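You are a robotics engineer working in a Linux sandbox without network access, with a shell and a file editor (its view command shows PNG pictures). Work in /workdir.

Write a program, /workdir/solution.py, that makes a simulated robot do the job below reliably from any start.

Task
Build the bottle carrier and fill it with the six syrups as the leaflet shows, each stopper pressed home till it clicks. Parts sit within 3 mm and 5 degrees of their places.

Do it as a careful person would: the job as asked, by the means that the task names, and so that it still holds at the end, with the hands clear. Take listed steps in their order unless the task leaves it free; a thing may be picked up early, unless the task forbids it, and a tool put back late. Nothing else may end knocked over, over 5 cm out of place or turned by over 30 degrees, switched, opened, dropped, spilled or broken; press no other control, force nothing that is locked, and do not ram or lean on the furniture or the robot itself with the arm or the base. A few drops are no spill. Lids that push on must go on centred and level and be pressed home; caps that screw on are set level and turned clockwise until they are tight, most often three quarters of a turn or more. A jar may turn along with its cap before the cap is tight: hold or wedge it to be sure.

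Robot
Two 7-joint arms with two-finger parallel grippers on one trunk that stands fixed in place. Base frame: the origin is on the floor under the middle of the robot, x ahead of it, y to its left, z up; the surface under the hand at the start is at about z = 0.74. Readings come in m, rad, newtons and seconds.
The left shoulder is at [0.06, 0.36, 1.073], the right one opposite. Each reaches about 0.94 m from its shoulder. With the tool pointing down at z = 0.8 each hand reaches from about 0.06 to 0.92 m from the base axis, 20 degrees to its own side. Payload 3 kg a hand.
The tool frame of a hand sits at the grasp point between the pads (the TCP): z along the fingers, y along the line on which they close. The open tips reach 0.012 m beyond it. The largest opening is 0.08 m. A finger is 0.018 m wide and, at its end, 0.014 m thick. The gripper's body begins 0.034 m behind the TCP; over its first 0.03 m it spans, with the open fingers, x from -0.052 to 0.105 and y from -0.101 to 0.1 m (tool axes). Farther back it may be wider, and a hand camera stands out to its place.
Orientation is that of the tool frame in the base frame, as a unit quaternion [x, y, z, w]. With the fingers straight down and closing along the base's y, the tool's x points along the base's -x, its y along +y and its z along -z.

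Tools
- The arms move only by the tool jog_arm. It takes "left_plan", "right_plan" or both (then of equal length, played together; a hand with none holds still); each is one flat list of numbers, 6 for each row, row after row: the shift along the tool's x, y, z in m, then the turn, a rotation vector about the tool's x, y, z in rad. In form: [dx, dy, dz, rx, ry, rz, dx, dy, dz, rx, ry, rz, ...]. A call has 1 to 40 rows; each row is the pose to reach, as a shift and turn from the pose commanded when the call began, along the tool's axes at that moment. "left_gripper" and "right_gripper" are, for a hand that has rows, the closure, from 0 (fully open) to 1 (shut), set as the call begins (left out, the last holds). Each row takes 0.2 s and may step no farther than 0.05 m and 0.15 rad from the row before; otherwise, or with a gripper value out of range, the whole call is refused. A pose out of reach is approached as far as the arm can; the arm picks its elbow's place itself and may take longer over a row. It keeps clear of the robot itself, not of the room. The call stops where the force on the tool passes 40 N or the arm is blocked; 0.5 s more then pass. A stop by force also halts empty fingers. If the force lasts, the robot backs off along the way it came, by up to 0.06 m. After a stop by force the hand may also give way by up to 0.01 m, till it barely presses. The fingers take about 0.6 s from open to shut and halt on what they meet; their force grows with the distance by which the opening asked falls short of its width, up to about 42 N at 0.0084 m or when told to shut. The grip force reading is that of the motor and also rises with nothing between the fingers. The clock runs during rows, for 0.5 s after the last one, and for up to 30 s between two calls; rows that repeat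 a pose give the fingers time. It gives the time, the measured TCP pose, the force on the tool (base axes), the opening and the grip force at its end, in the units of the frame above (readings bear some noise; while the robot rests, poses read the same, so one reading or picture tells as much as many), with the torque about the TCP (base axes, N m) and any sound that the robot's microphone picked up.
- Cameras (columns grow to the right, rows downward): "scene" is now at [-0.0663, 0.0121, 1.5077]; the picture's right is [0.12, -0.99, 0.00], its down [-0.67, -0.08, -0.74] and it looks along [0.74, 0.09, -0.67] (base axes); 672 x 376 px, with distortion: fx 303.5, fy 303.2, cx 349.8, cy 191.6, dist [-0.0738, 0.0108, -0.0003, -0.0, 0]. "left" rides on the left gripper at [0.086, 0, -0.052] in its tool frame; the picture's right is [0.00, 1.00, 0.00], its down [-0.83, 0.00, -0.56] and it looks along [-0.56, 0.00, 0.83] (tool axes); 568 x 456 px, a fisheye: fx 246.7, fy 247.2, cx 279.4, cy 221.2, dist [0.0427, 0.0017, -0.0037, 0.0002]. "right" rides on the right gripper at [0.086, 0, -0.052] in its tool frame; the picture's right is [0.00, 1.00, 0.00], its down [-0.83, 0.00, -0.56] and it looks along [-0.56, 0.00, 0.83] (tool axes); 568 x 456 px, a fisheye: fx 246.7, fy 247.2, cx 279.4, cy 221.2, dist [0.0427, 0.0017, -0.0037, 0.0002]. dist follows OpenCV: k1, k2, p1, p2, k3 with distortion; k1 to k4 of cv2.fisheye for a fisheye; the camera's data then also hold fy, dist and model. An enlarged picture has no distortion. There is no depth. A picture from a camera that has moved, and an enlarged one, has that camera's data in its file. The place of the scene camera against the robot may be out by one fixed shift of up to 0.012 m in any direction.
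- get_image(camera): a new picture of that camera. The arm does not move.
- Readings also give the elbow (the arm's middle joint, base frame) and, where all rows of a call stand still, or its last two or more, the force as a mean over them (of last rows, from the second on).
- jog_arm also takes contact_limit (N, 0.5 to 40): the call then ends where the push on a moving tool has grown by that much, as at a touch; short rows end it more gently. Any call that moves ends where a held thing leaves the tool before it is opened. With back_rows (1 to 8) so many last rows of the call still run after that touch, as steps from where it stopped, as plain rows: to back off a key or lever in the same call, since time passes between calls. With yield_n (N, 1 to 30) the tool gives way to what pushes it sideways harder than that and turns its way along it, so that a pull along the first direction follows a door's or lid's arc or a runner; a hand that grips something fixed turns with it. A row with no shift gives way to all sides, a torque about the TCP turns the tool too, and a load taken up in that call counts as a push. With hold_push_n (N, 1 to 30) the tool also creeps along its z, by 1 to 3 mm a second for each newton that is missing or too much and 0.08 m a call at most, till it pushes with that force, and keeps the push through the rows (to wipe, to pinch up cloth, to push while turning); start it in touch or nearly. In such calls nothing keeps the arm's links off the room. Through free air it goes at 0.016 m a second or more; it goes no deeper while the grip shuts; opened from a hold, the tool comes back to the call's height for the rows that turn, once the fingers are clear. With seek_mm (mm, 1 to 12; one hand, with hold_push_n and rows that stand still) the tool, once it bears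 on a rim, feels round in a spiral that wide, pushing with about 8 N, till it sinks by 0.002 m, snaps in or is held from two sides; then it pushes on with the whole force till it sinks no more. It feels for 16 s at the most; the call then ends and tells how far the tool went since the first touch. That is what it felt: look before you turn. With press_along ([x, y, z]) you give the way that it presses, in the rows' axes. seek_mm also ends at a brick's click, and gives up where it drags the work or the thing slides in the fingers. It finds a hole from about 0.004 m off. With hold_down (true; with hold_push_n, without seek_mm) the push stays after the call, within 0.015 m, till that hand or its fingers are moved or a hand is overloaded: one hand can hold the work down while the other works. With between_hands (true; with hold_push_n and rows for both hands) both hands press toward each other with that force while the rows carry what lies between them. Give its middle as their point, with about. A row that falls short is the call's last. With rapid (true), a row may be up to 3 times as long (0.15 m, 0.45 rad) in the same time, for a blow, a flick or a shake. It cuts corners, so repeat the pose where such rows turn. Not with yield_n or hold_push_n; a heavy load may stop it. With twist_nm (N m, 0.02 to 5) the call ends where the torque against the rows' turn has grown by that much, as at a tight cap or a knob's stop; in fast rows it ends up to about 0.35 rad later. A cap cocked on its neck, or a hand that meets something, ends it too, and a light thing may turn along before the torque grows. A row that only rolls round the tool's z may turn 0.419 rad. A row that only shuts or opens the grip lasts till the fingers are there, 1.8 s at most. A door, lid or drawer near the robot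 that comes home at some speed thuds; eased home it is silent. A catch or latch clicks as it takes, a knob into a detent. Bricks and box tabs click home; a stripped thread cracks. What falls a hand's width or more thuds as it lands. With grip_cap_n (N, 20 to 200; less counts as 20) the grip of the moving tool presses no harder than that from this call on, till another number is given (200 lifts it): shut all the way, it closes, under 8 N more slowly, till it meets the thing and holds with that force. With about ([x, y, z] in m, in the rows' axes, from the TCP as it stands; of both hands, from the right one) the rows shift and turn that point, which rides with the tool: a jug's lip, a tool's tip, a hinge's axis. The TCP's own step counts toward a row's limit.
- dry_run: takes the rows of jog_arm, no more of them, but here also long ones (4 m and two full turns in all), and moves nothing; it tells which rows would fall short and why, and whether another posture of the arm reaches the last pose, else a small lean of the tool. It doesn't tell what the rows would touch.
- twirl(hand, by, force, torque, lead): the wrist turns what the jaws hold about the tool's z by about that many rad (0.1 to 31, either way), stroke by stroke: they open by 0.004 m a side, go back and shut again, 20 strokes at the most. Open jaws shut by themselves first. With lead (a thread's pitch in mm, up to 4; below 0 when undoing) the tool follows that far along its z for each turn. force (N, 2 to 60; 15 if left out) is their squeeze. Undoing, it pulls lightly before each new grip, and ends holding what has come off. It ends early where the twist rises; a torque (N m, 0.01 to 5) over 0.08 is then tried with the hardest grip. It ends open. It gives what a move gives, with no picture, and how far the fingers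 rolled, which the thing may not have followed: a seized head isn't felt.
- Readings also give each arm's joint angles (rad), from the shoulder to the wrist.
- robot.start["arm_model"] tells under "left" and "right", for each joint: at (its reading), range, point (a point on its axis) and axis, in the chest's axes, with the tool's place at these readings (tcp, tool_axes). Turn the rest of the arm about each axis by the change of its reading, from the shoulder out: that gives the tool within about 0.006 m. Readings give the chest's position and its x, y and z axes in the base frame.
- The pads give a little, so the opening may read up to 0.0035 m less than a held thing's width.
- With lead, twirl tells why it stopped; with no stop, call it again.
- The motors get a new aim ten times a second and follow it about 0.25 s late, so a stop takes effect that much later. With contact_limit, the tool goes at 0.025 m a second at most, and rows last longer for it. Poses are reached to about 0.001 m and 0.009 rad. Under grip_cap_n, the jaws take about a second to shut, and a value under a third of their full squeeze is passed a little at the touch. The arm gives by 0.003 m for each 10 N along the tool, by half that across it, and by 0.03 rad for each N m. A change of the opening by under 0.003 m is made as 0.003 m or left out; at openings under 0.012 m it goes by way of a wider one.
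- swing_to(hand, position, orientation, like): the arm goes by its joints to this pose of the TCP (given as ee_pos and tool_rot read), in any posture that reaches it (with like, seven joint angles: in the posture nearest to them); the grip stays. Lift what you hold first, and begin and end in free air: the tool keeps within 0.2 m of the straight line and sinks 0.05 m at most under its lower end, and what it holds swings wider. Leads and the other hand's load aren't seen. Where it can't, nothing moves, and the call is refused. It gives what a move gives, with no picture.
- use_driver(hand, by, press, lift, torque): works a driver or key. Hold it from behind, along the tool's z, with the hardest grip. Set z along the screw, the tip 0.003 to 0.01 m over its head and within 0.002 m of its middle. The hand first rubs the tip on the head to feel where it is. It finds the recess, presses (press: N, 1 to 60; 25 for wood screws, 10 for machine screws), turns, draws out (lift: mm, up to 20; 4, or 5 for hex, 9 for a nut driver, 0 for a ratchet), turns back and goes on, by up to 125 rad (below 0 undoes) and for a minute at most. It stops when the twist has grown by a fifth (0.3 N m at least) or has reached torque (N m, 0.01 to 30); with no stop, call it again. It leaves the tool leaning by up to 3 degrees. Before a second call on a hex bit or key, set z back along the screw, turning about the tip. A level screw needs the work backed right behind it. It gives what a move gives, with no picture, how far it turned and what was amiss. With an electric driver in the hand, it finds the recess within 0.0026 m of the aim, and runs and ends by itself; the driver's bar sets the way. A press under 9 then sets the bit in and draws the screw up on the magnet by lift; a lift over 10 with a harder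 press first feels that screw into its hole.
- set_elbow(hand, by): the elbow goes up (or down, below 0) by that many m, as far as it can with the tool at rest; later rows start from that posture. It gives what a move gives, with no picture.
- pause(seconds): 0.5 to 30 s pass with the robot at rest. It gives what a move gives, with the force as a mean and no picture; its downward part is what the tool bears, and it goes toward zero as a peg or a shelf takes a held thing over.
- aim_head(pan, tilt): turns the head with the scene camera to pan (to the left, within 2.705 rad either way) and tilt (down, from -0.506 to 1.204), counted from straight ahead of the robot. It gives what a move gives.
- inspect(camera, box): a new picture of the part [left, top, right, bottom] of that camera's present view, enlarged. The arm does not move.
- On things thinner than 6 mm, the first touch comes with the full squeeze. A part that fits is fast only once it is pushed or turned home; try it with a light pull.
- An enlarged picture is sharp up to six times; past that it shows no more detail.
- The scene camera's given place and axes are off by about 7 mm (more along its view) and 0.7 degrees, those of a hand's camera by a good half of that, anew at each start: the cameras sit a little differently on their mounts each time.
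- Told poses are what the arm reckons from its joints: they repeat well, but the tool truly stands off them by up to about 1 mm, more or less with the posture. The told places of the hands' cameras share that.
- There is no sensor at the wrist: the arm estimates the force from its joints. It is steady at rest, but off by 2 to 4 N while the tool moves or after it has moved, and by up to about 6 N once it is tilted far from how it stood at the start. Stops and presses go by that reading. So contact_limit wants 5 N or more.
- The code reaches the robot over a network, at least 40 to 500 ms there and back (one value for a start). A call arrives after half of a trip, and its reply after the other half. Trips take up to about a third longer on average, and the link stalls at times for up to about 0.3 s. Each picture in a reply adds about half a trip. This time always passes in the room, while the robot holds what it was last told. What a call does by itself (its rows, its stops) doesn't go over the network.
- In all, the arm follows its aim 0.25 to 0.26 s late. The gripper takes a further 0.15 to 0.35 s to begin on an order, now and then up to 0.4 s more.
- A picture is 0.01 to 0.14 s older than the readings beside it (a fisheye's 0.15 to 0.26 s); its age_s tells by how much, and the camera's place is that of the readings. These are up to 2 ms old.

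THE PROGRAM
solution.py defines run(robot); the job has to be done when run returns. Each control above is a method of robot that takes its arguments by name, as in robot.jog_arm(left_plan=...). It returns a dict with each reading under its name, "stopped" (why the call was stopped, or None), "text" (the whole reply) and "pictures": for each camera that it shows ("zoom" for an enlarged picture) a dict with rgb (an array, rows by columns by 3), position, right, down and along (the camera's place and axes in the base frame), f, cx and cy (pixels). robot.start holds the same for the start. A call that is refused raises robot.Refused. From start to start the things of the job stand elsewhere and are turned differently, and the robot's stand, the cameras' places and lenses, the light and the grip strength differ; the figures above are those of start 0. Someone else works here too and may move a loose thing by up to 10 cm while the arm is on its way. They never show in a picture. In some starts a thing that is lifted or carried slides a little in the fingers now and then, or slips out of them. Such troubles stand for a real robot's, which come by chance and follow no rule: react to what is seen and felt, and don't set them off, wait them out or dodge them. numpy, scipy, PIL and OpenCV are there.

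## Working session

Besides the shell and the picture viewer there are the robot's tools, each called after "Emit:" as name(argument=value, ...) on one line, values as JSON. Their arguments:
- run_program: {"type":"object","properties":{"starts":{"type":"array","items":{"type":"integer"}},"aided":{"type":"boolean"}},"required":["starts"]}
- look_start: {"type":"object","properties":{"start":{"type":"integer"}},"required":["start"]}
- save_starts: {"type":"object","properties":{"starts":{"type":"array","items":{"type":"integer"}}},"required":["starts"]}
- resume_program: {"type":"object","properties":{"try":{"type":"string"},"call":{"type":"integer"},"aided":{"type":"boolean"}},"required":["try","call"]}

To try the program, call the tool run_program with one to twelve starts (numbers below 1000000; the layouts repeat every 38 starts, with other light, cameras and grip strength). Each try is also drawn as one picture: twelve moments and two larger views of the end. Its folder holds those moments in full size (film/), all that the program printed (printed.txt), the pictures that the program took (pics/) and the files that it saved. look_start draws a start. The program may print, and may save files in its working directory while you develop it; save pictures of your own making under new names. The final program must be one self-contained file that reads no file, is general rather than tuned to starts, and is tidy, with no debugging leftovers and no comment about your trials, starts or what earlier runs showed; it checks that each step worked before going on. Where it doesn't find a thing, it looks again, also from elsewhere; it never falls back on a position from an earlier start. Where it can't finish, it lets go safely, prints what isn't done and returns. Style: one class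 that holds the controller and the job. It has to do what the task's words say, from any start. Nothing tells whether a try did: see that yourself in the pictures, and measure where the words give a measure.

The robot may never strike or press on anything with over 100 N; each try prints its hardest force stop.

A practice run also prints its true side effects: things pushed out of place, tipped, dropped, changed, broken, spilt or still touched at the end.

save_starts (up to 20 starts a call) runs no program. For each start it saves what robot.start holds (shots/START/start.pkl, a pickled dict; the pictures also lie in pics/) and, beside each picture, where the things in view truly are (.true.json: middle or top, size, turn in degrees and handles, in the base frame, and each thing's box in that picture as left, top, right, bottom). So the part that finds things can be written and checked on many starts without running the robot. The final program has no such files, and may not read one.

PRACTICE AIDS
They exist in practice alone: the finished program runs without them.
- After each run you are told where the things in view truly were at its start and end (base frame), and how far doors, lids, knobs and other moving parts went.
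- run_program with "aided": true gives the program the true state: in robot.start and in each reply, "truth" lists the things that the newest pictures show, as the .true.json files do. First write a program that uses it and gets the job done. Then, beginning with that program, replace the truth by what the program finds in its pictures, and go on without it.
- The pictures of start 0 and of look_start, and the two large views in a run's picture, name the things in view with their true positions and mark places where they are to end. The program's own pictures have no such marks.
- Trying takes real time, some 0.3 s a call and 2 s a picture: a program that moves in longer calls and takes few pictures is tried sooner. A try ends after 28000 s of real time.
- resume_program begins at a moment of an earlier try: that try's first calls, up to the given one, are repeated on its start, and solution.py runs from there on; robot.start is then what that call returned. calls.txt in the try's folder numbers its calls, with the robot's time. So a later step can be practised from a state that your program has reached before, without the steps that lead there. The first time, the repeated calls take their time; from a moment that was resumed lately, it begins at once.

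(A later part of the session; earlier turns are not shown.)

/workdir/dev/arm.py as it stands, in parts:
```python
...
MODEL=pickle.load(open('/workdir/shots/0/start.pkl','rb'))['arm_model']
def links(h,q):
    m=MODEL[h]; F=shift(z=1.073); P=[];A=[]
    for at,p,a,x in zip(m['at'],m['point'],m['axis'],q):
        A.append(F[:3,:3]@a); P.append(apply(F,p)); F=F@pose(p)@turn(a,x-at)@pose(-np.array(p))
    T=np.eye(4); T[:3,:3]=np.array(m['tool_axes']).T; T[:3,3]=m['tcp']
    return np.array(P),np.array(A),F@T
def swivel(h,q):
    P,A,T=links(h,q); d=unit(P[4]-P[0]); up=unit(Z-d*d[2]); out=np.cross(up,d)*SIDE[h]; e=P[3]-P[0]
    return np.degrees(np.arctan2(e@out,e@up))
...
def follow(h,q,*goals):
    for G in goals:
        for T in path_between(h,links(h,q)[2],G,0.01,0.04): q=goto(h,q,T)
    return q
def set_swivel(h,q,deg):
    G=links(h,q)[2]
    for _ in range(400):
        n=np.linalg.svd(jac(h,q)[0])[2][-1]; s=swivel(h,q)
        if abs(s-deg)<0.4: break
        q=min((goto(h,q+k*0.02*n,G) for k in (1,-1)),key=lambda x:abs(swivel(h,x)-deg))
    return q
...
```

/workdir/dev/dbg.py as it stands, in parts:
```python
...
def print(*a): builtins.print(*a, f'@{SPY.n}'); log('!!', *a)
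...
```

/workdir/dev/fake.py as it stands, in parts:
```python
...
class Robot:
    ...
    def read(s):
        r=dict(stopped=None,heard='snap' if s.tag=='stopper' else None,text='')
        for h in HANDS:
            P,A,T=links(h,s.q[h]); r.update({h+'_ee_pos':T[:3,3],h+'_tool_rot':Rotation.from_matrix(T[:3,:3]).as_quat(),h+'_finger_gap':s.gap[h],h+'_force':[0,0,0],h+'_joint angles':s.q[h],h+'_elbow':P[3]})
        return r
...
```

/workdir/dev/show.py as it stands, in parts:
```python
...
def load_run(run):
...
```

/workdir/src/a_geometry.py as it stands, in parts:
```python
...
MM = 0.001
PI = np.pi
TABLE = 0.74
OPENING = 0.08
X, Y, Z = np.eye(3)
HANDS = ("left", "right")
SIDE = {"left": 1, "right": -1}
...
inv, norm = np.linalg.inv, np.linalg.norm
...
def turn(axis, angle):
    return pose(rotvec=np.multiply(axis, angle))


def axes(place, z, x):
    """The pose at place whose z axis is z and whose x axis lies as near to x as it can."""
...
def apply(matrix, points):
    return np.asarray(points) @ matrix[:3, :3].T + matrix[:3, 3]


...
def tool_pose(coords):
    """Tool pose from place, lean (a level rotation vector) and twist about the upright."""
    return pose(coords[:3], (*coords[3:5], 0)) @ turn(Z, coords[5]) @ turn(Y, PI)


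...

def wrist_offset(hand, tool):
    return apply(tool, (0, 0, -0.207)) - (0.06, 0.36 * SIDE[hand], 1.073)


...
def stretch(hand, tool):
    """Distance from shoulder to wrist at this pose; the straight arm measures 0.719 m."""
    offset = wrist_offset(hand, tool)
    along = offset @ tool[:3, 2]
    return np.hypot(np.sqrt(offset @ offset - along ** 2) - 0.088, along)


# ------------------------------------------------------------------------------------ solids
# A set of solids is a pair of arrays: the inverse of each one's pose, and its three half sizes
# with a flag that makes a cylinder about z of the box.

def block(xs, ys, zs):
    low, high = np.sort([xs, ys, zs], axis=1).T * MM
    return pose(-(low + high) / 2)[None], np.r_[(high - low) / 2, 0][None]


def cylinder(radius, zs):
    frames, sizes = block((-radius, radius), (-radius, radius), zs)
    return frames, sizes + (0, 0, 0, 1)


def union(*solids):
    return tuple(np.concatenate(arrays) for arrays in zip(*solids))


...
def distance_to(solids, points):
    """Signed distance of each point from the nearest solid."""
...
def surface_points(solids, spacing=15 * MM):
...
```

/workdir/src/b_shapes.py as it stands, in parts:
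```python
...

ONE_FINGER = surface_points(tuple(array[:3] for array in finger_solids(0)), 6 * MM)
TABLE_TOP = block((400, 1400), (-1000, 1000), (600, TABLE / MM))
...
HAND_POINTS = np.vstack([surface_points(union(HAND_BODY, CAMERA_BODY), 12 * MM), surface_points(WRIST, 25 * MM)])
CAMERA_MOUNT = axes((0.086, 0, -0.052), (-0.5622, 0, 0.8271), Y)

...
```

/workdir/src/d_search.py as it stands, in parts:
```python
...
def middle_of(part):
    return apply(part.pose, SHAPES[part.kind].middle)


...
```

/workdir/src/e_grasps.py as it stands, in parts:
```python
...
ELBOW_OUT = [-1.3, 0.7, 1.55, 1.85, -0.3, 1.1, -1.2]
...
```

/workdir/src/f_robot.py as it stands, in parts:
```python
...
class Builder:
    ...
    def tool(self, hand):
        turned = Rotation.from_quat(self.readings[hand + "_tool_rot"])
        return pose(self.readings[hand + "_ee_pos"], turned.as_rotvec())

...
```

```bash
cd /workdir && cat src/c_vision.py src/d_search.py; cat dev/show.py dev/res.py dev/lg.sh dev/fits.py
```

```text
# ------------------------------------------------------------------------------------ vision

BINS = 8


def project(view, points):
    local = apply(inv(view.camera), points)
    return view.f * local[..., :2] / np.maximum(local[..., 2:], 1e-3) + view.centre


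def sample(image, pixels):
    pixels = pixels.astype(np.float32)
    return cv2.remap(image, pixels[..., 0], pixels[..., 1], cv2.INTER_LINEAR, borderMode=cv2.BORDER_REPLICATE)


def direction_bins(normals):
    return np.round(np.arctan2(normals[..., 1], normals[..., 0]) * BINS / PI).astype(int) % BINS


def gradients(image):
    """Slopes across and down in the most telling colour, and a mask for each edge direction."""
    across, down = (cv2.Sobel(image, cv2.CV_32F, *order) for order in ((1, 0), (0, 1)))
    best = (across ** 2 + down ** 2).argmax(2)[..., None]
    across, down = (np.take_along_axis(slope, best, 2)[..., 0] for slope in (across, down))
    angle = np.arctan2(down, across) * BINS / PI % BINS
    return across, down, [np.abs(np.abs(angle - i) - BINS / 2) > BINS / 2 - 0.9 for i in range(BINS)]


def edge_distances(image, least):
    """For each direction, how far every pixel is from an edge of that direction."""
    across, down, masks = gradients(image)
    edges = cv2.Canny((8 * across).astype(np.int16), (8 * down).astype(np.int16),
                      32 * least, 56 * least, L2gradient=True) > 0
    return np.array([cv2.distanceTransform((~(edges & mask)).astype(np.uint8), cv2.DIST_L2, 3) for mask in masks])


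def make_view(picture, camera, hands, gains=1.0):
    """An enlarged picture with its camera's pose; hands are the solids that may block the sight."""
    image = cv2.GaussianBlur((picture["rgb"] * gains).astype(np.float32), (0, 0), 0.9)
    grain = np.percentile(np.abs(image[2:] - image[:-2]).max(2), 35)
    least = max(2.2, 3.0 * grain)
    return Record(image=image, camera=camera, f=picture["f"], hands=hands, least=least,
                  centre=np.array([picture["cx"], picture["cy"]]), distances=edge_distances(image, least))


def fisheye_box(lens, camera, points, margin):
    """The box in the picture of a hand camera that holds the points."""
    local = apply(inv(camera), points)
    angle = np.minimum(np.arctan2(norm(local[:, :2], axis=1), local[:, 2]), 0.95)
    radius = angle * np.polyval([*lens["dist"][::-1], 1], angle ** 2)
    pixels = lens["f"] * radius[:, None] * unit(local[:, :2]) + (lens["cx"], lens["cy"])
    size = np.array(lens["rgb"].shape[1::-1])
    low = np.clip(pixels.min(0) - margin, 0, size - 40)
    return [int(value) for value in (*low, *np.clip(pixels.max(0) + margin, low + 40, size))]


def visible_edges(model, where, view, others):
    """Points of the model's edges that the view shows, their pixels, and the edges' normals there."""
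    eye = apply(inv(where), view.camera[:3, 3])
    edges = model.edges if model.profile is None else np.vstack([model.edges, limbs(model.profile, eye)])
    facing = (edges[:, 2:] * unit(eye - edges[:, :1])).sum(2)
    edges = moved(edges[(facing.max(1) > 0.02) & (model.creases | (facing.min(1) < 0.02))], where)
    pixels = project(view, edges[:, 0])
    along = project(view, edges[:, 0] + edges[:, 1] * MM) - pixels
    scale = view.f * MM / norm(edges[:, 0] - view.camera[:3, 3], axis=1)
    keep = (pixels > 4).all(1) & (pixels < np.array(view.image.shape[1::-1]) - 5).all(1)
    keep &= norm(along, axis=1) > 0.15 * scale
    keep &= ~hidden_by(union(placed(model.solids, where), view.hands, *others), edges[:, 0], view.camera[:3, 3])
    return edges[keep, 0], pixels[keep], unit(along[keep])[:, ::-1] * (1, -1)


def pixel_slopes(view, points, pivot):
    """How the pixels of points move with a shift along, and a turn about, each axis of pivot."""
    arms = points - pivot[:3, 3]
    motions = [np.broadcast_to(axis, arms.shape) for axis in pivot[:3, :3].T]
    motions += [np.cross(axis, arms) for axis in pivot[:3, :3].T]
    return (project(view, points + 1e-5 * np.array(motions)) - project(view, points)).transpose(1, 2, 0) / 1e-5


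def nearest_edges(view, pixels, normals, reach):
    """Offset along each normal of the best edge within reach pixels, and that edge's strength."""
    steps = np.arange(-reach - 1.5, reach + 1.6, 0.5)
    track = pixels[:, None] + steps[:, None] * normals[:, None]
    sideways = (normals[:, ::-1] * (1, -1))[:, None]
    colours = sum(sample(view.image, track + k * sideways) for k in (-1.5, 0, 1.5)) / 3
    slope = norm(colours[:, 4:] - colours[:, :-4], axis=2)
    before, at, after, steps = slope[:, :-2], slope[:, 1:-1], slope[:, 2:], steps[3:-3]
    peaks = np.where((at >= before) & (at > after), at, 0)
    best = np.arange(len(pixels)), (np.sqrt(peaks) * np.exp(-0.7 * (steps / reach) ** 2)).argmax(1)
    bend = np.minimum(before[best] - 2 * at[best] + after[best], -1e-6)
    return steps[best[1]] + np.clip(0.25 * (before[best] - after[best]) / bend, -0.25, 0.25), peaks[best]


def coarse_step(sights, pivot, spread):
    """Annealed random search for the motion that lays the most model edges on picture edges."""
    slopes = [pixel_slopes(view, points, pivot) * spread for view, points, _, _ in sights]
    across = np.vstack([np.einsum("nij,ni->nj", slope, sight[3]) for slope, sight in zip(slopes, sights)])
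    information = across.T @ across / len(across)
    random = np.random.default_rng(0)
    trials = random.normal(size=(1200, 6)) * random.uniform(0.3, 1.3, (1200, 1))
    trials[0] = 0
    for width in np.geomspace(max(2.5, 0.25 * np.sqrt(np.trace(information))), 1.5, 6):
        score = -0.004 * len(across) * (trials ** 2).sum(1)
        for (view, _, pixels, normals), slope in zip(sights, slopes):
            spots = (pixels + 0.5 + (trials @ slope.reshape(-1, 6).T).reshape(len(trials), -1, 2)).astype(int)
            spots = np.clip(spots, 0, np.array(view.image.shape[1::-1]) - 1)
            gaps = view.distances[direction_bins(normals), spots[..., 1], spots[..., 0]]
            score += (1 / (1 + (gaps / width) ** 2)).sum(1)
        best = trials[np.argsort(-score)[:25]]
        scatter = np.linalg.cholesky(inv(information / width ** 2 + 1.5 * np.eye(6)))
        noise = random.normal(size=(500, 6)) @ scatter.T * random.uniform(0.1, 0.8, (500, 1))
        trials = np.vstack([best, np.repeat(best, 20, 0) + noise])
    return best[0] * spread


def fit(model, guess, views, spread, pivot=None, others=(), search=True):
    """Pose of the model that suits the views, and the share of its visible edges that was found.

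    spread tells how far the guess may be out along and about the axes of pivot, which is by
    default a level frame at the middle of the model.
    """
    pivot = pose(apply(guess, model.middle)) if pivot is None else pivot
    spread, motion, where, share = np.array(spread, float), np.zeros(6), guess, 0.0
    for reach in ((None,) if search else ()) + (4, 3, 2, 2):
        sights = [(view, *visible_edges(model, where, view, others)) for view in views]
        sights = [sight for sight in sights if len(sight[1])]
        if sum(len(sight[1]) for sight in sights) < 12:
            return where, 0.0
        if reach is None:
            motion = coarse_step(sights, pivot, spread)
        else:
            frame = pivot @ pose(motion[:3])
            slopes = np.vstack([np.einsum("nij,ni->nj", pixel_slopes(view, points, frame), normals)
                                for view, points, _, normals in sights]) * spread
            offsets, strengths = np.hstack([np.array(nearest_edges(view, pixels, normals, reach)) / [[1], [view.least]]
                                            for view, _, pixels, normals in sights])
            trust = np.clip((strengths - 1) / 3, 0, 1) * min(1.0, 60 / len(offsets)) / 0.5 ** 2
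            step = np.zeros(6)
            for _ in range(4):
                weights = trust / (1 + ((offsets - slopes @ step) / (0.35 * reach)) ** 2) ** 2
                step = np.linalg.solve(slopes.T * weights @ slopes + np.eye(6),
                                       slopes.T * weights @ offsets - motion / spread)
            motion = motion + step * spread
            share = np.mean((np.abs(offsets - slopes @ step) < 1.2) & (strengths > 1.3))
        where = pivot @ pose(motion[:3], motion[3:]) @ inv(pivot) @ guess
    return where, share


# ------------------------------------------------------------------------------------ search

CELL, LAYER, BORDER, OUTLINE = 1.5 * MM, 4 * MM, 150, 64
GRID = np.stack(np.meshgrid(np.arange(0.5, 1.02, CELL), np.arange(-0.66, 0.74, CELL)), -1)
WOOD = (190, 148, 88)
# Ranges of hue (degrees), saturation and brightness after the white balance.
COLOURS = {
    "teal": ((95, 210), (0.08, 1), (0, 9)), "grey": ((-60, 300), (0, 0.36), (0, 9)),
    "light wood": ((28, 52), (0.28, 0.75), (0.15, 9)), "dark wood": ((8, 31), (0.3, 0.85), (0, 0.72)),
    "raspberry": ((-30, 25), (0.45, 1), (0, 9)), "quince": ((28, 52), (0.55, 1), (0, 9)),
    "mint": ((55, 130), (0.3, 1), (0, 9)),
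}
SYRUPS = ("mint", "quince", "raspberry")


def standing(height, sweep):
    return [(shift(z=TABLE + height * MM), sweep)]


def lying(kind, heights, sweep, tilt=(0, 0, 0)):
    return [(pose((0, 0, TABLE + height * MM), tilt) @ turn(Y, PI / 2) @ pose(-SHAPES[kind].middle), sweep)
            for height in heights]


def sort(count, colours, rests, lean):
    return Record(count=count, colours=colours, rests=rests, lean=lean)


# How many there are of each kind, their colours, the ways in which they rest with the angle
# through which each has to be tried, and how far they may lean from those.
KINDS = {
    "crate": sort(1, ["teal"], standing(0, PI), 0.0015),
    "tray": sort(2, ["grey"], standing(-2, PI), 0.002),
    "long divider": sort(1, ["light wood"], standing(4, PI), 0.03),
    "short divider": sort(2, ["light wood"], standing(4, PI), 0.03),
    "post": sort(2, ["light wood"], lying("post", (7, 22), PI) + lying("post", (18,), 2 * PI, X * 0.28)
                 + lying("post", (18,), 2 * PI, Y * 0.08), 0.12),
    "rod": sort(1, ["dark wood"], lying("rod", (10, 24), PI), 0.03),
    "bottle": sort(6, SYRUPS, standing(4, 0), 0.005),
    "stopper": sort(6, ["dark wood"], standing(4, 0), 0.03),
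    "peg": sort(2, ["dark wood"], lying("peg", (11, 21), 2 * PI), 0.04),
}


def white_balance(views):
    """Gains that give the table's wood a standard colour."""
    colours = np.vstack([view.image[::4, ::4].reshape(-1, 3) for view in views])
    red, green, blue = (colours + 1).T
    wood = colours[(blue < 0.85 * green) & (green < 1.1 * red) & (green > 0.6 * red)]
    return WOOD / np.median(wood, axis=0)


def colour_masks(image):
    tones = cv2.cvtColor(image / 255, cv2.COLOR_RGB2HSV)
    tones[..., 0] -= 360 * (tones[..., 0] > 300)
    return {name: cv2.inRange(tones, *np.transpose(ranges).astype(float)) > 0 for name, ranges in COLOURS.items()}


def colour_of(kind, where, views, others):
    """The colour of its kind that the part shows most, and on what share of what is in sight."""
    points, pixels = apply(where, SHAPES[kind].core), [np.zeros((1, 3), np.float32)]
    for view in views:
        spots = project(view, points)
        seen = ((spots > 0) & (spots < view.image.shape[1::-1])).all(1)
        seen &= ~hidden_by(union(view.hands, *others), points, view.camera[:3, 3])
        pixels.append(sample(view.image, spots[None])[0, seen])
    masks = colour_masks(np.vstack(pixels)[None])
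    return max(((name, masks[name].mean()) for name in KINDS[kind].colours), key=lambda item: item[1])


def evidence(views, height):
    """How strongly the views show edges of each direction, then each colour, in a level plane."""
    total = np.zeros((BINS + len(COLOURS), *GRID.shape[:2]), np.float32)
    weights = np.full(GRID.shape[:2], 0.3, np.float32)
    for view in views:
        aside = GRID[:, :1, 1] - view.camera[1, 3]
        rows = slice(*np.flatnonzero(np.abs(aside) < 0.75 * (view.camera[2, 3] - height) + 0.05)[[0, -1]])
        pixels = project(view, np.dstack([GRID[rows], np.full(GRID[rows].shape[:2], height)]))
        inside = ((pixels > 3) & (pixels < np.array(view.image.shape[1::-1]) - 4)).all(2)
        weight = (inside / (1 + (aside[rows] / 0.2) ** 2)).astype(np.float32)
        image = sample(view.image, pixels)
        across, down, masks = gradients(image)
        contrast = (across ** 2 + down ** 2) / (cv2.blur(image[..., 1], (9, 9)) + 40) ** 2
        edges = [cv2.dilate(contrast / (contrast + 0.08) * mask, np.ones((3, 3))) for mask in masks]
        total[:, rows] += weight * np.array([*edges, *colour_masks(image).values()])
        weights[rows] += weight
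    return np.pad((255 * total / weights).astype(np.uint8), ((0, 0), (BORDER, BORDER), (BORDER, BORDER)))


def outline(model, rest):
    """Points and level normals of the edges that a resting model shows from straight above."""
    above = Record(camera=axes((0, 0, 4), -Z, X), f=3200, centre=np.array([500, 500]),
                   image=np.empty((1000, 1000, 0)), hands=TABLE_TOP)
    points, _, normals = visible_edges(model, rest, above, ())
    chosen = np.linspace(0, len(points) - 1, OUTLINE).astype(int)
    return points[chosen], normals[chosen] * (1, -1)


def likely_poses(kind, layer, count):
    """The poses on the table at which the views suit a part of that kind most, best first."""
    model, size, poses = SHAPES[kind], GRID.shape[:2], []
    best, choice = np.zeros(size, np.uint16), np.zeros(size, np.uint16)
    colours = [BINS + list(COLOURS).index(name) for name in KINDS[kind].colours]
    for rest, sweep in KINDS[kind].rests:
        points, normals = outline(model, rest)
        core = apply(rest, model.core[:OUTLINE // 3])
        paint = layer(round(core[:, 2].mean() / LAYER))[colours].max(0)
        layers = [layer(round(z / LAYER)) for z in points[:, 2]]
        steps = max(1, int(sweep * norm(points[:, :2], axis=1).max() / 0.0045))
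        for spin in (turn(Z, sweep * i / steps) for i in range(steps)):
            maps = [edges[i] for edges, i in zip(layers, direction_bins(normals @ spin[:2, :2].T))] + [paint] * len(core)
            score = np.zeros(size, np.uint16)
            for found, (x, y, _) in zip(maps, np.round(apply(spin, [*points, *core]) / CELL).astype(int) + BORDER):
                score += found[y:y + size[0], x:x + size[1]]
            choice[score > best] = len(poses)
            best = np.maximum(best, score)
            poses.append(spin @ rest)
    peaks = np.argwhere(best >= np.maximum(cv2.dilate(best, np.ones((11, 11))), 0.3 * 255 * OUTLINE))
    peaks = sorted(map(tuple, peaks), key=best.__getitem__, reverse=True)[:count]
    return [(best[peak] / 255 / 85, shift(*GRID[peak]) @ poses[choice[peak]]) for peak in peaks]


def end_for_end(kind):
    return pose(2 * SHAPES[kind].middle, X * PI)


def solids_of(parts):
    return [placed(SHAPES[part.kind].solids, part.pose) for part in parts]


def middle_of(part):
    return apply(part.pose, SHAPES[part.kind].middle)


def overlap(part, other):
    if (part.kind == "tray") != (other.kind == "tray"):
        return False
    inset = apply(part.pose, SHAPES[part.kind].points)
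    inset += 0.1 * (middle_of(part) - inset)
    return np.mean(distance_to(solids_of([other])[0], inset) < 0.5 * MM) > 0.12


def measure(kind, guess, views, others, play):
    """The part that suits the views best near the guess, with a score of at most 1."""
    model, lean = SHAPES[kind], KINDS[kind].lean
    spin = play / norm(model.corners[0] - model.middle) * (KINDS[kind].rests[0][1] > 0)
    where, share = fit(model, guess, views, (play, play, 0.001 + lean / 20, lean, lean, spin + 1e-4), others=others)
    where = shift(z=max(0.0, TABLE - apply(where, model.points)[:, 2].min())) @ where
    colour, coloured = colour_of(kind, where, views, others)
    return Record(kind=kind, pose=where, colour=colour, share=share, score=share * min(1.0, coloured / 0.8))


def views_of(views, where):
    return [view for view in views if abs(view.camera[1, 3] - where[1, 3]) < 0.36]


def find_parts(views, known, doubts=()):
    """All parts that the views show besides the known ones; those like the doubts are taken last."""
    layer, parts = cache(lambda level: evidence(views, level * LAYER)), list(known)
    for kind, about in KINDS.items():
        missing = about.count - sum(part.kind == kind for part in parts)
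        others, found = solids_of(part for part in parts if part.kind != "tray"), []
        for match, guess in likely_poses(kind, layer, 2 * missing + 6) if missing else ():
            for variant in (np.eye(4), end_for_end(kind))[:1 + (kind == "post")]:
                part = measure(kind, guess @ variant, views_of(views, guess), others, 3 * MM)
                part.score = match * np.sqrt(part.score)
                found.append(part)
        for part in sorted(found, key=lambda part: sum(doubt.kind == kind and overlap(part, doubt) for doubt in doubts) - part.score):
            if missing and part.score > 0.42 and not any(overlap(part, other) for other in parts):
                parts.append(part)
                missing -= 1
    return parts[len(known):]


from lib import *
def draw(view,items,others=()):
    im=np.clip(view.image,0,255).astype(np.uint8)[...,::-1].copy()
    for model,where,col in items:
        _,px,_=visible_edges(model,where,view,others)
        for u,v in px: cv2.circle(im,(int(round(u*16)),int(round(v*16))),14,col,-1,cv2.LINE_AA,4)
    return im
NONE=block((0,0),(0,0),(-90,-90))
def fmt(T): return f"{(T[:3,3]*1000).round(2)} {(rotvec_of(T)*1000).round(1)}"
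def zoom_files(run): return sorted(glob.glob(f'/workdir/runs/{run}/pics/*_zoom.png'),key=lambda f:int(f.split('/')[-1].split('_')[0]))
def load_views(run,sel=None):
    d=pickle.load(open(f'/workdir/runs/{run}/views.pkl','rb')); out=[]; F=zoom_files(run)
    for i,(v,f) in enumerate(zip(d['views'],F)):
        if sel is None or i in sel: out.append(make_view(dict(v['picture'],rgb=cv2.imread(f)[...,::-1]),v['camera'],v['hands']))
    return out
def survey_views(s):
    vs=load_views(f'009_start{s}',range(4,10)); out=[]
    for grp in (vs[:3],vs[3:]):
        g=white_balance(grp)
        for v in grp:
            v.image=(v.image*g).astype(np.float32); v.least=max(2.2,3*np.percentile(np.abs(v.image[2:]-v.image[:-2]).max(2),35)); v.distances=edge_distances(v.image,v.least); v.g=g; out.append(v)
    return out
def at(kind,c,z,x): return axes(c,z,x)@pose(-SHAPES[kind].middle)
def true_pose(t):
    n=t['name']; a=np.radians(t['yaw']); e=np.array([np.cos(a),np.sin(a),0]); c=np.array(t['centre'])
    kind=next(k for k in ('crate','long divider','short divider','bottle','stopper','post','peg','rod') if k in n)
    if kind in('post','peg','rod'): return kind,at(kind,c,e,Z)
    if kind=='bottle': return kind,pose((c[0],c[1],t['foot_top_z'][0]))
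    return kind,at(kind,c,Z,e)
def truth(s):
    T={}
    for c in ('scene','left','right'):
        for t in json.load(open(f'/workdir/shots/{s}/pics/000_{c}.true.json'))['things']: T[t['name'],tuple(t['centre'])]=t
    return list(T.values())
def bgr(v): return np.clip(v.image,0,255).astype(np.uint8)[...,::-1].copy()
def load_run(run):
    if '_' not in run: run=os.path.basename(sorted(glob.glob(f'/workdir/runs/{int(run):03d}_*'))[0])
    d=pickle.load(open(f'/workdir/runs/{run}/views.pkl','rb')); F=zoom_files(run); F=F[len(F)-len(d['views']):]; memo={}
    def view(i):
        if i not in memo:
            v=d['views'][i]; memo[i]=make_view(dict(v['picture'],rgb=cv2.imread(F[i])[...,::-1]),v['camera'],v['hands'],v['gains'])
        return memo[i]
    return d,view
# python3 dev/res.py RUN CALL [code] : builds solution.py that goes on from the state saved at that call
import sys,pickle,base64,glob,os,subprocess,json,zlib
sys.path.insert(0,'/workdir/dev')
from show import *
run=sys.argv[1]
if '_' not in run: run=os.path.basename(sorted(glob.glob(f'/workdir/runs/{int(run):03d}_*'))[0])
d=pickle.load(open(f'/workdir/runs/{run}/views.pkl','rb'))
if len(sys.argv)<3: print({k:sum(s.part is not None for s in v['slots']) for k,v in d['states'].items()}); sys.exit()
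st=d['states'][int(sys.argv[2])]
if 'lenses' not in st: st['lenses']=pickle.load(open(f"/workdir/shots/{run.split('start')[1]}/start.pkl",'rb'))['pictures']
st['lenses']={h:{k:(np.zeros(v.shape,np.uint8) if k=='rgb' else v) for k,v in st['lenses'][h].items()} for h in HANDS}
st['readings'].pop('pictures',None)
open('/workdir/dev/_res.py','w').write(f'''
import base64, zlib
def run(robot):
    b = Builder.__new__(Builder); vars(b).update(pickle.loads(zlib.decompress(base64.b64decode({base64.b64encode(zlib.compress(pickle.dumps(st)))!r}))))
    b.robot = Spy(robot); vars(b).setdefault('clicks', 0); SPY.n = {sys.argv[2]}
    for s, t in zip(b.slots, leaflet()):
        for k, v in vars(t).items():
            if k not in ('on', 'part', 'locked'): setattr(s, k, v)
    try:
        {sys.argv[3] if len(sys.argv)>3 else 'b.go_on()'}
    except Exception: log(traceback.format_exc()); builtins.print(traceback.format_exc()[-300:])
    finish(b)
''')
subprocess.run(['/workdir/build.sh','dev/dbg.py','dev/_res.py']); print(run,sys.argv[2])
#!/bin/bash
# dev/lg.sh RUN from_call to_call : part of a log
f=$(ls -d /workdir/runs/$1*/ | head -1)log.txt
awk -v a=$2 -v b=$3 '/^#/{n=substr($1,2)+0} n>=a && n<=b' $f | grep -v '^ *File\|\^\^\|~~\|^end' | sed 's/  */ /g; s/ t[0-9.]* / /; s/\[ /[/g' | cut -c1-${4:-230}
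# python3 dev/fits.py RUN cols size fit[,fit..] ... : overlays of the logged fits (groups share views)
from show import *
d,view=load_run(sys.argv[1]); ims=[]
for grp in sys.argv[4:]:
    fs=[d['fits'][int(i)] for i in grp.split(',')]
    for i in fs[0]['views'][-2:]:
        v=view(i); im=bgr(v)
        for f,col in zip(fs,((255,0,255),(0,255,255),(0,0,255))):
            _,px,_=visible_edges(SHAPES[f['kind']],f['where'],v,[f['others']] if f['others'] is not None else [])
            for a,b in px: cv2.circle(im,(int(round(a*16)),int(round(b*16))),16,col,-1,cv2.LINE_AA,4)
        cv2.putText(im,f"{grp} v{i}",(3,16),0,0.6,(255,255,0),1); ims.append(im)
mont(ims,int(sys.argv[2]),int(sys.argv[3]))
```

View /workdir/start0/pics/000_scene.png

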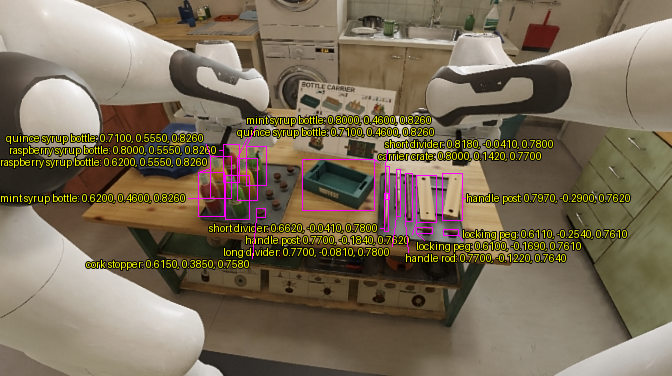

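```bash
cd /workdir && cat dev/lib.py build.sh && cat > dev/t.py <<'EOF'
from arm import *
for h in HANDS:
    m=MODEL[h]; print(np.array(m['range']).round(2).tolist())
    P,A,T=links(h,np.array(m['at'])); print(P.round(3).tolist(), norm(P[3]-P[0]), norm(P[4]-P[3]), apply(inv(T),P[5]).round(3))
for s in (0,2,3,6,8,10,15,19):
    parts=pickle.load(open(f'/workdir/dev/parts{s}.pkl','rb'))
    print(s,[(middle_of(p)[:2]*1000).round().astype(int).tolist() for p in parts if p.kind in('stopper',)], [(middle_of(p)[:2]*1000).round().astype(int).tolist() for p in parts if p.kind in('tray',)])
d,_=load_run('13')
for r in d['reads']:
    print(r['n'],r['name'],r['moved'],[round(swivel(h,r[h+'_joint angles'])) for h in r['moved']],[np.round(r[h+'_elbow'],3).tolist() for h in r['moved']])
EOF
./build.sh dev/dbg.py; python3 dev/t.py; nproc
```

```text
import glob,pickle,json,sys,time,os
sys.path.insert(0,'/workdir/dev')
exec(compile(''.join(open(f).read() for f in sorted(glob.glob('/workdir/src/[a-z]_*.py'))),'/workdir/solution.py','exec'),globals())
from mont import mont
np.set_printoptions(precision=4,suppress=True,linewidth=170)
#!/bin/bash
# ./build.sh [dev files...]  -> solution.py
cd /workdir && cat src/[a-z]_*.py "$@" > solution.py && python3 -m py_compile solution.py && wc -l solution.py
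1444 solution.py
[[-2.86, 2.86], [-1.73, 1.73], [-2.86, 2.86], [0.1, 3.04], [-2.86, 2.86], [-0.58, 3.12], [-3.65, 2.08]]
[[0.06, 0.36, 1.073], [0.06, 0.36, 1.073], [0.025, 0.359, 1.387], [0.107, 0.359, 1.396], [0.473, 0.363, 1.255], [0.473, 0.363, 1.255], [0.561, 0.364, 1.148]] 0.3265713398325088 0.3926796276864895 [ 0.088 -0.001 -0.207]
[[-2.86, 2.86], [-1.73, 1.73], [-2.86, 2.86], [0.1, 3.04], [-2.86, 2.86], [-0.58, 3.12], [-3.65, 2.08]]
[[0.06, -0.36, 1.073], [0.06, -0.36, 1.073], [0.04, -0.366, 1.388], [0.117, -0.336, 1.394], [0.47, -0.197, 1.292], [0.47, -0.197, 1.292], [0.551, -0.164, 1.184]] 0.3265790409686451 0.3927353561878533 [ 0.082 -0.032 -0.207]
0 [[764, 345], [715, 384], [615, 384], [864, 344], [814, 384], [664, 344]] [[738, 455], [739, -162]]
2 [[758, 322], [658, 326], [857, 317], [610, 368], [809, 359], [710, 364]] [[737, 433], [737, -175]]
3 [[819, 354], [771, 312], [871, 316], [671, 308], [619, 345], [720, 350]] [[740, 422], [719, -189]]
6 [[700, 246], [785, 296], [800, 242], [901, 239], [852, 280], [652, 287]] [[778, 355], [788, -245]]
8 [[871, 280], [621, 321], [771, 281], [821, 320], [671, 281], [721, 320]] [[746, 391], [734, -230]]
10 [[811, 311], [713, 257], [913, 270], [813, 263], [660, 292], [860, 306]] [[790, -255], [781, 372]]
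15 [[764, 226], [612, 259], [863, 231], [812, 268], [664, 222], [712, 264]] [[733, 336], [731, -283]]
19 [[765, 329], [665, 324], [814, 371], [614, 362], [714, 366], [865, 334]] [[736, 439], [738, -198]]
1 jog_arm ['right'] [9] [[-0.008, -0.385, 1.392]]
2 jog_arm ['left'] [0] [[0.176, 0.361, 1.378]]
3 jog_arm ['left'] [0] [[0.218, 0.359, 1.359]]
4 jog_arm ['left'] [0] [[0.218, 0.359, 1.359]]
5 jog_arm ['left'] [0] [[0.218, 0.359, 1.359]]
6 set_elbow ['left'] [-37] [[0.226, 0.203, 1.306]]
7 jog_arm ['left'] [-37] [[0.226, 0.203, 1.306]]
8 jog_arm ['left'] [-37] [[0.226, 0.205, 1.307]]
9 jog_arm ['left'] [-37] [[0.226, 0.204, 1.307]]
10 set_elbow ['left'] [-12] [[0.219, 0.303, 1.352]]
11 jog_arm ['left'] [-12] [[0.219, 0.305, 1.353]]
12 jog_arm ['left'] [-7] [[0.192, 0.317, 1.369]]
13 jog_arm ['left'] [-17] [[0.26, 0.294, 1.323]]
14 jog_arm ['left'] [22] [[-0.022, 0.445, 1.377]]
15 jog_arm ['left'] [-19] [[0.22, 0.273, 1.344]]
16 jog_arm ['left'] [-17] [[0.211, 0.233, 1.333]]
17 jog_arm ['left'] [-17] [[0.217, 0.218, 1.322]]
18 jog_arm ['left'] [-10] [[0.179, 0.311, 1.373]]
19 jog_arm ['left'] [-17] [[0.22, 0.281, 1.346]]
20 jog_arm ['left'] [-17] [[0.21, 0.25, 1.342]]
21 jog_arm ['left'] [-46] [[0.338, 0.27, 1.219]]
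22 jog_arm ['left'] [-41] [[0.151, 0.14, 1.297]]
23 jog_arm ['left'] [-34] [[0.198, 0.217, 1.332]]
24 jog_arm ['left'] [-39] [[0.092, 0.18, 1.343]]
25 jog_arm ['right'] [0] [[0.216, -0.279, 1.349]]
26 jog_arm ['right'] [0] [[0.245, -0.259, 1.323]]
27 jog_arm ['right'] [0] [[0.245, -0.259, 1.323]]
28 jog_arm ['right'] [0] [[0.244, -0.259, 1.323]]
29 set_elbow ['right'] [-39] [[0.186, -0.135, 1.273]]
30 jog_arm ['right'] [-39] [[0.186, -0.135, 1.274]]
31 jog_arm ['right'] [-38] [[0.186, -0.136, 1.275]]
32 jog_arm ['right'] [-38] [[0.187, -0.136, 1.273]]
33 set_elbow ['right'] [-9] [[0.229, -0.227, 1.319]]
34 jog_arm ['right'] [-8] [[0.231, -0.23, 1.319]]
35 jog_arm ['right'] [-6] [[0.211, -0.233, 1.333]]
36 jog_arm ['right'] [-10] [[0.265, -0.228, 1.291]]
37 jog_arm ['right'] [20] [[-0.018, -0.434, 1.381]]
38 jog_arm ['right'] [-10] [[0.227, -0.225, 1.319]]
39 jog_arm ['right'] [-8] [[0.218, -0.287, 1.35]]
40 jog_arm ['right'] [-7] [[0.222, -0.298, 1.35]]
41 jog_arm ['right'] [-7] [[0.198, -0.266, 1.354]]
42 jog_arm ['right'] [-9] [[0.229, -0.227, 1.319]]
43 jog_arm ['right'] [-7] [[0.22, -0.272, 1.344]]
44 jog_arm ['right'] [-32] [[0.332, -0.296, 1.241]]
45 jog_arm ['right'] [-20] [[0.176, -0.213, 1.34]]
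46 jog_arm ['right'] [-13] [[0.185, -0.304, 1.37]]
2
```

```bash
cd /workdir && python3 - <<'EOF'
import re
def sub(f,a,b,n=1):
    s=open(f).read(); assert s.count(a)>=1,(f,a); open(f,'w').write(s.replace(a,b) if n==0 else s.replace(a,b,n))
f='src/a_geometry.py'
sub(f,'''def wrist_offset(hand, tool):
    return apply(tool, (0, 0, -0.207)) - (0.06, 0.36 * SIDE[hand], 1.073)
''','''def shoulder_of(hand):
    return np.array([0.06, 0.36 * SIDE[hand], 1.073])


def wrist_offset(hand, tool):
    return apply(tool, (0, 0, -0.207)) - shoulder_of(hand)
''')
sub(f,'''    return np.hypot(np.sqrt(offset @ offset - along ** 2) - 0.088, along)
''','''    return np.hypot(np.sqrt(offset @ offset - along ** 2) - 0.088, along)


def arm_joints(hand, tool, swivel=SWIVEL):
    """Elbow and wrist at this pose, with the elbow swung outward from the top by the angle swivel."""
    upper_arm, forearm, elbow = 0.3266, 0.3927, np.zeros(3)
    for _ in range(3):
        offset = wrist_offset(hand, tool)
        wrist = offset + 0.088 * axes(offset, tool[:3, 2], elbow - offset)[:3, 0]
        along = min(upper_arm, (upper_arm ** 2 - forearm ** 2 + wrist @ wrist) / (2 * norm(wrist)))
        around = axes((0, 0, 0), wrist, Z) @ turn(Z, -SIDE[hand] * swivel)
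        elbow = apply(around, (np.sqrt(upper_arm ** 2 - along ** 2), 0, along))
    return shoulder_of(hand) + elbow, shoulder_of(hand) + wrist
''')
sub(f,'OPENING = 0.08\n','OPENING = 0.08\nSWIVEL = 0.75\n')
f='src/b_shapes.py'
sub(f,'''ONE_FINGER =''','''def forearm_points(hand, tool):
    """The forearm, which bulges toward the other arm beside the wrist."""
    elbow, wrist = arm_joints(hand, tool)
    return apply(axes(wrist, np.cross(tool[:3, 2], elbow - wrist) * SIDE[hand], wrist - elbow), FOREARM_POINTS)


ONE_FINGER =''')
sub(f,'''CAMERA_MOUNT =''','''FOREARM_POINTS = surface_points(union(cylinder(56, (-45, 125)), block((-200, 0), (-40, 40), (40, 125))), 22 * MM)
CAMERA_MOUNT =''')
EOF
cat > dev/t.py <<'EOF'
from arm import *
for h in HANDS:
    s=SIDE[h]
    for G in (tool_pose((0.45,0.5*s,1.1,0,0,0)),tool_pose((0.5,0.45*s,1.1,0,0,0)),tool_pose((0.8,0.3*s,0.78,0,-0.4,PI))):
        q=follow(h,np.array(ELBOW_OUT),G); q=set_swivel(h,q,np.degrees(SWIVEL)); P,A,T=links(h,q); e,w=arm_joints(h,G)
        print(h,q.round(2),(P[3]-e).round(3),(P[4]-w).round(3), np.abs(distance_to(forearm(h,q),forearm_points(h,G))).round(3).mean(), distance_to(forearm(h,q),forearm_points(h,G)).max(),len(FOREARM_POINTS))
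EOF
python3 dev/t.py
```

```text
left [-2.37  0.78  2.21  2.4  -0.62  1.33  0.18] [ 0.001  0.    -0.   ] [ 0.001  0.009 -0.   ] 0.04125 0.14097244801012837 460
left [-2.1   0.73  2.1   2.3  -0.64  1.32  0.31] [ 0.    -0.001  0.001] [ 0.002  0.008 -0.   ] 0.041365217391304346 0.1414138462289042 460
left [-0.6   1.15  0.82  1.54 -1.39  0.6  -2.29] [ 0.001  0.001 -0.004] [0.013 0.016 0.006] 0.033549999999999996 0.12306563526950941 460
right [-2.37  0.78  2.21  2.4  -0.62  1.33  0.18] [ 0.001 -0.    -0.   ] [ 0.001 -0.009  0.   ] 0.04124347826086957 0.1409560899593906 460
right [-2.1   0.73  2.1   2.3  -0.64  1.32  0.31] [0.    0.001 0.001] [ 0.002 -0.008  0.   ] 0.04135652173913043 0.14139431950506703 460
right [-0.6   1.15  0.82  1.54 -1.39  0.6  -2.29] [ 0.001 -0.001 -0.004] [ 0.013 -0.016  0.006] 0.033517391304347825 0.1229763806166587 460
```

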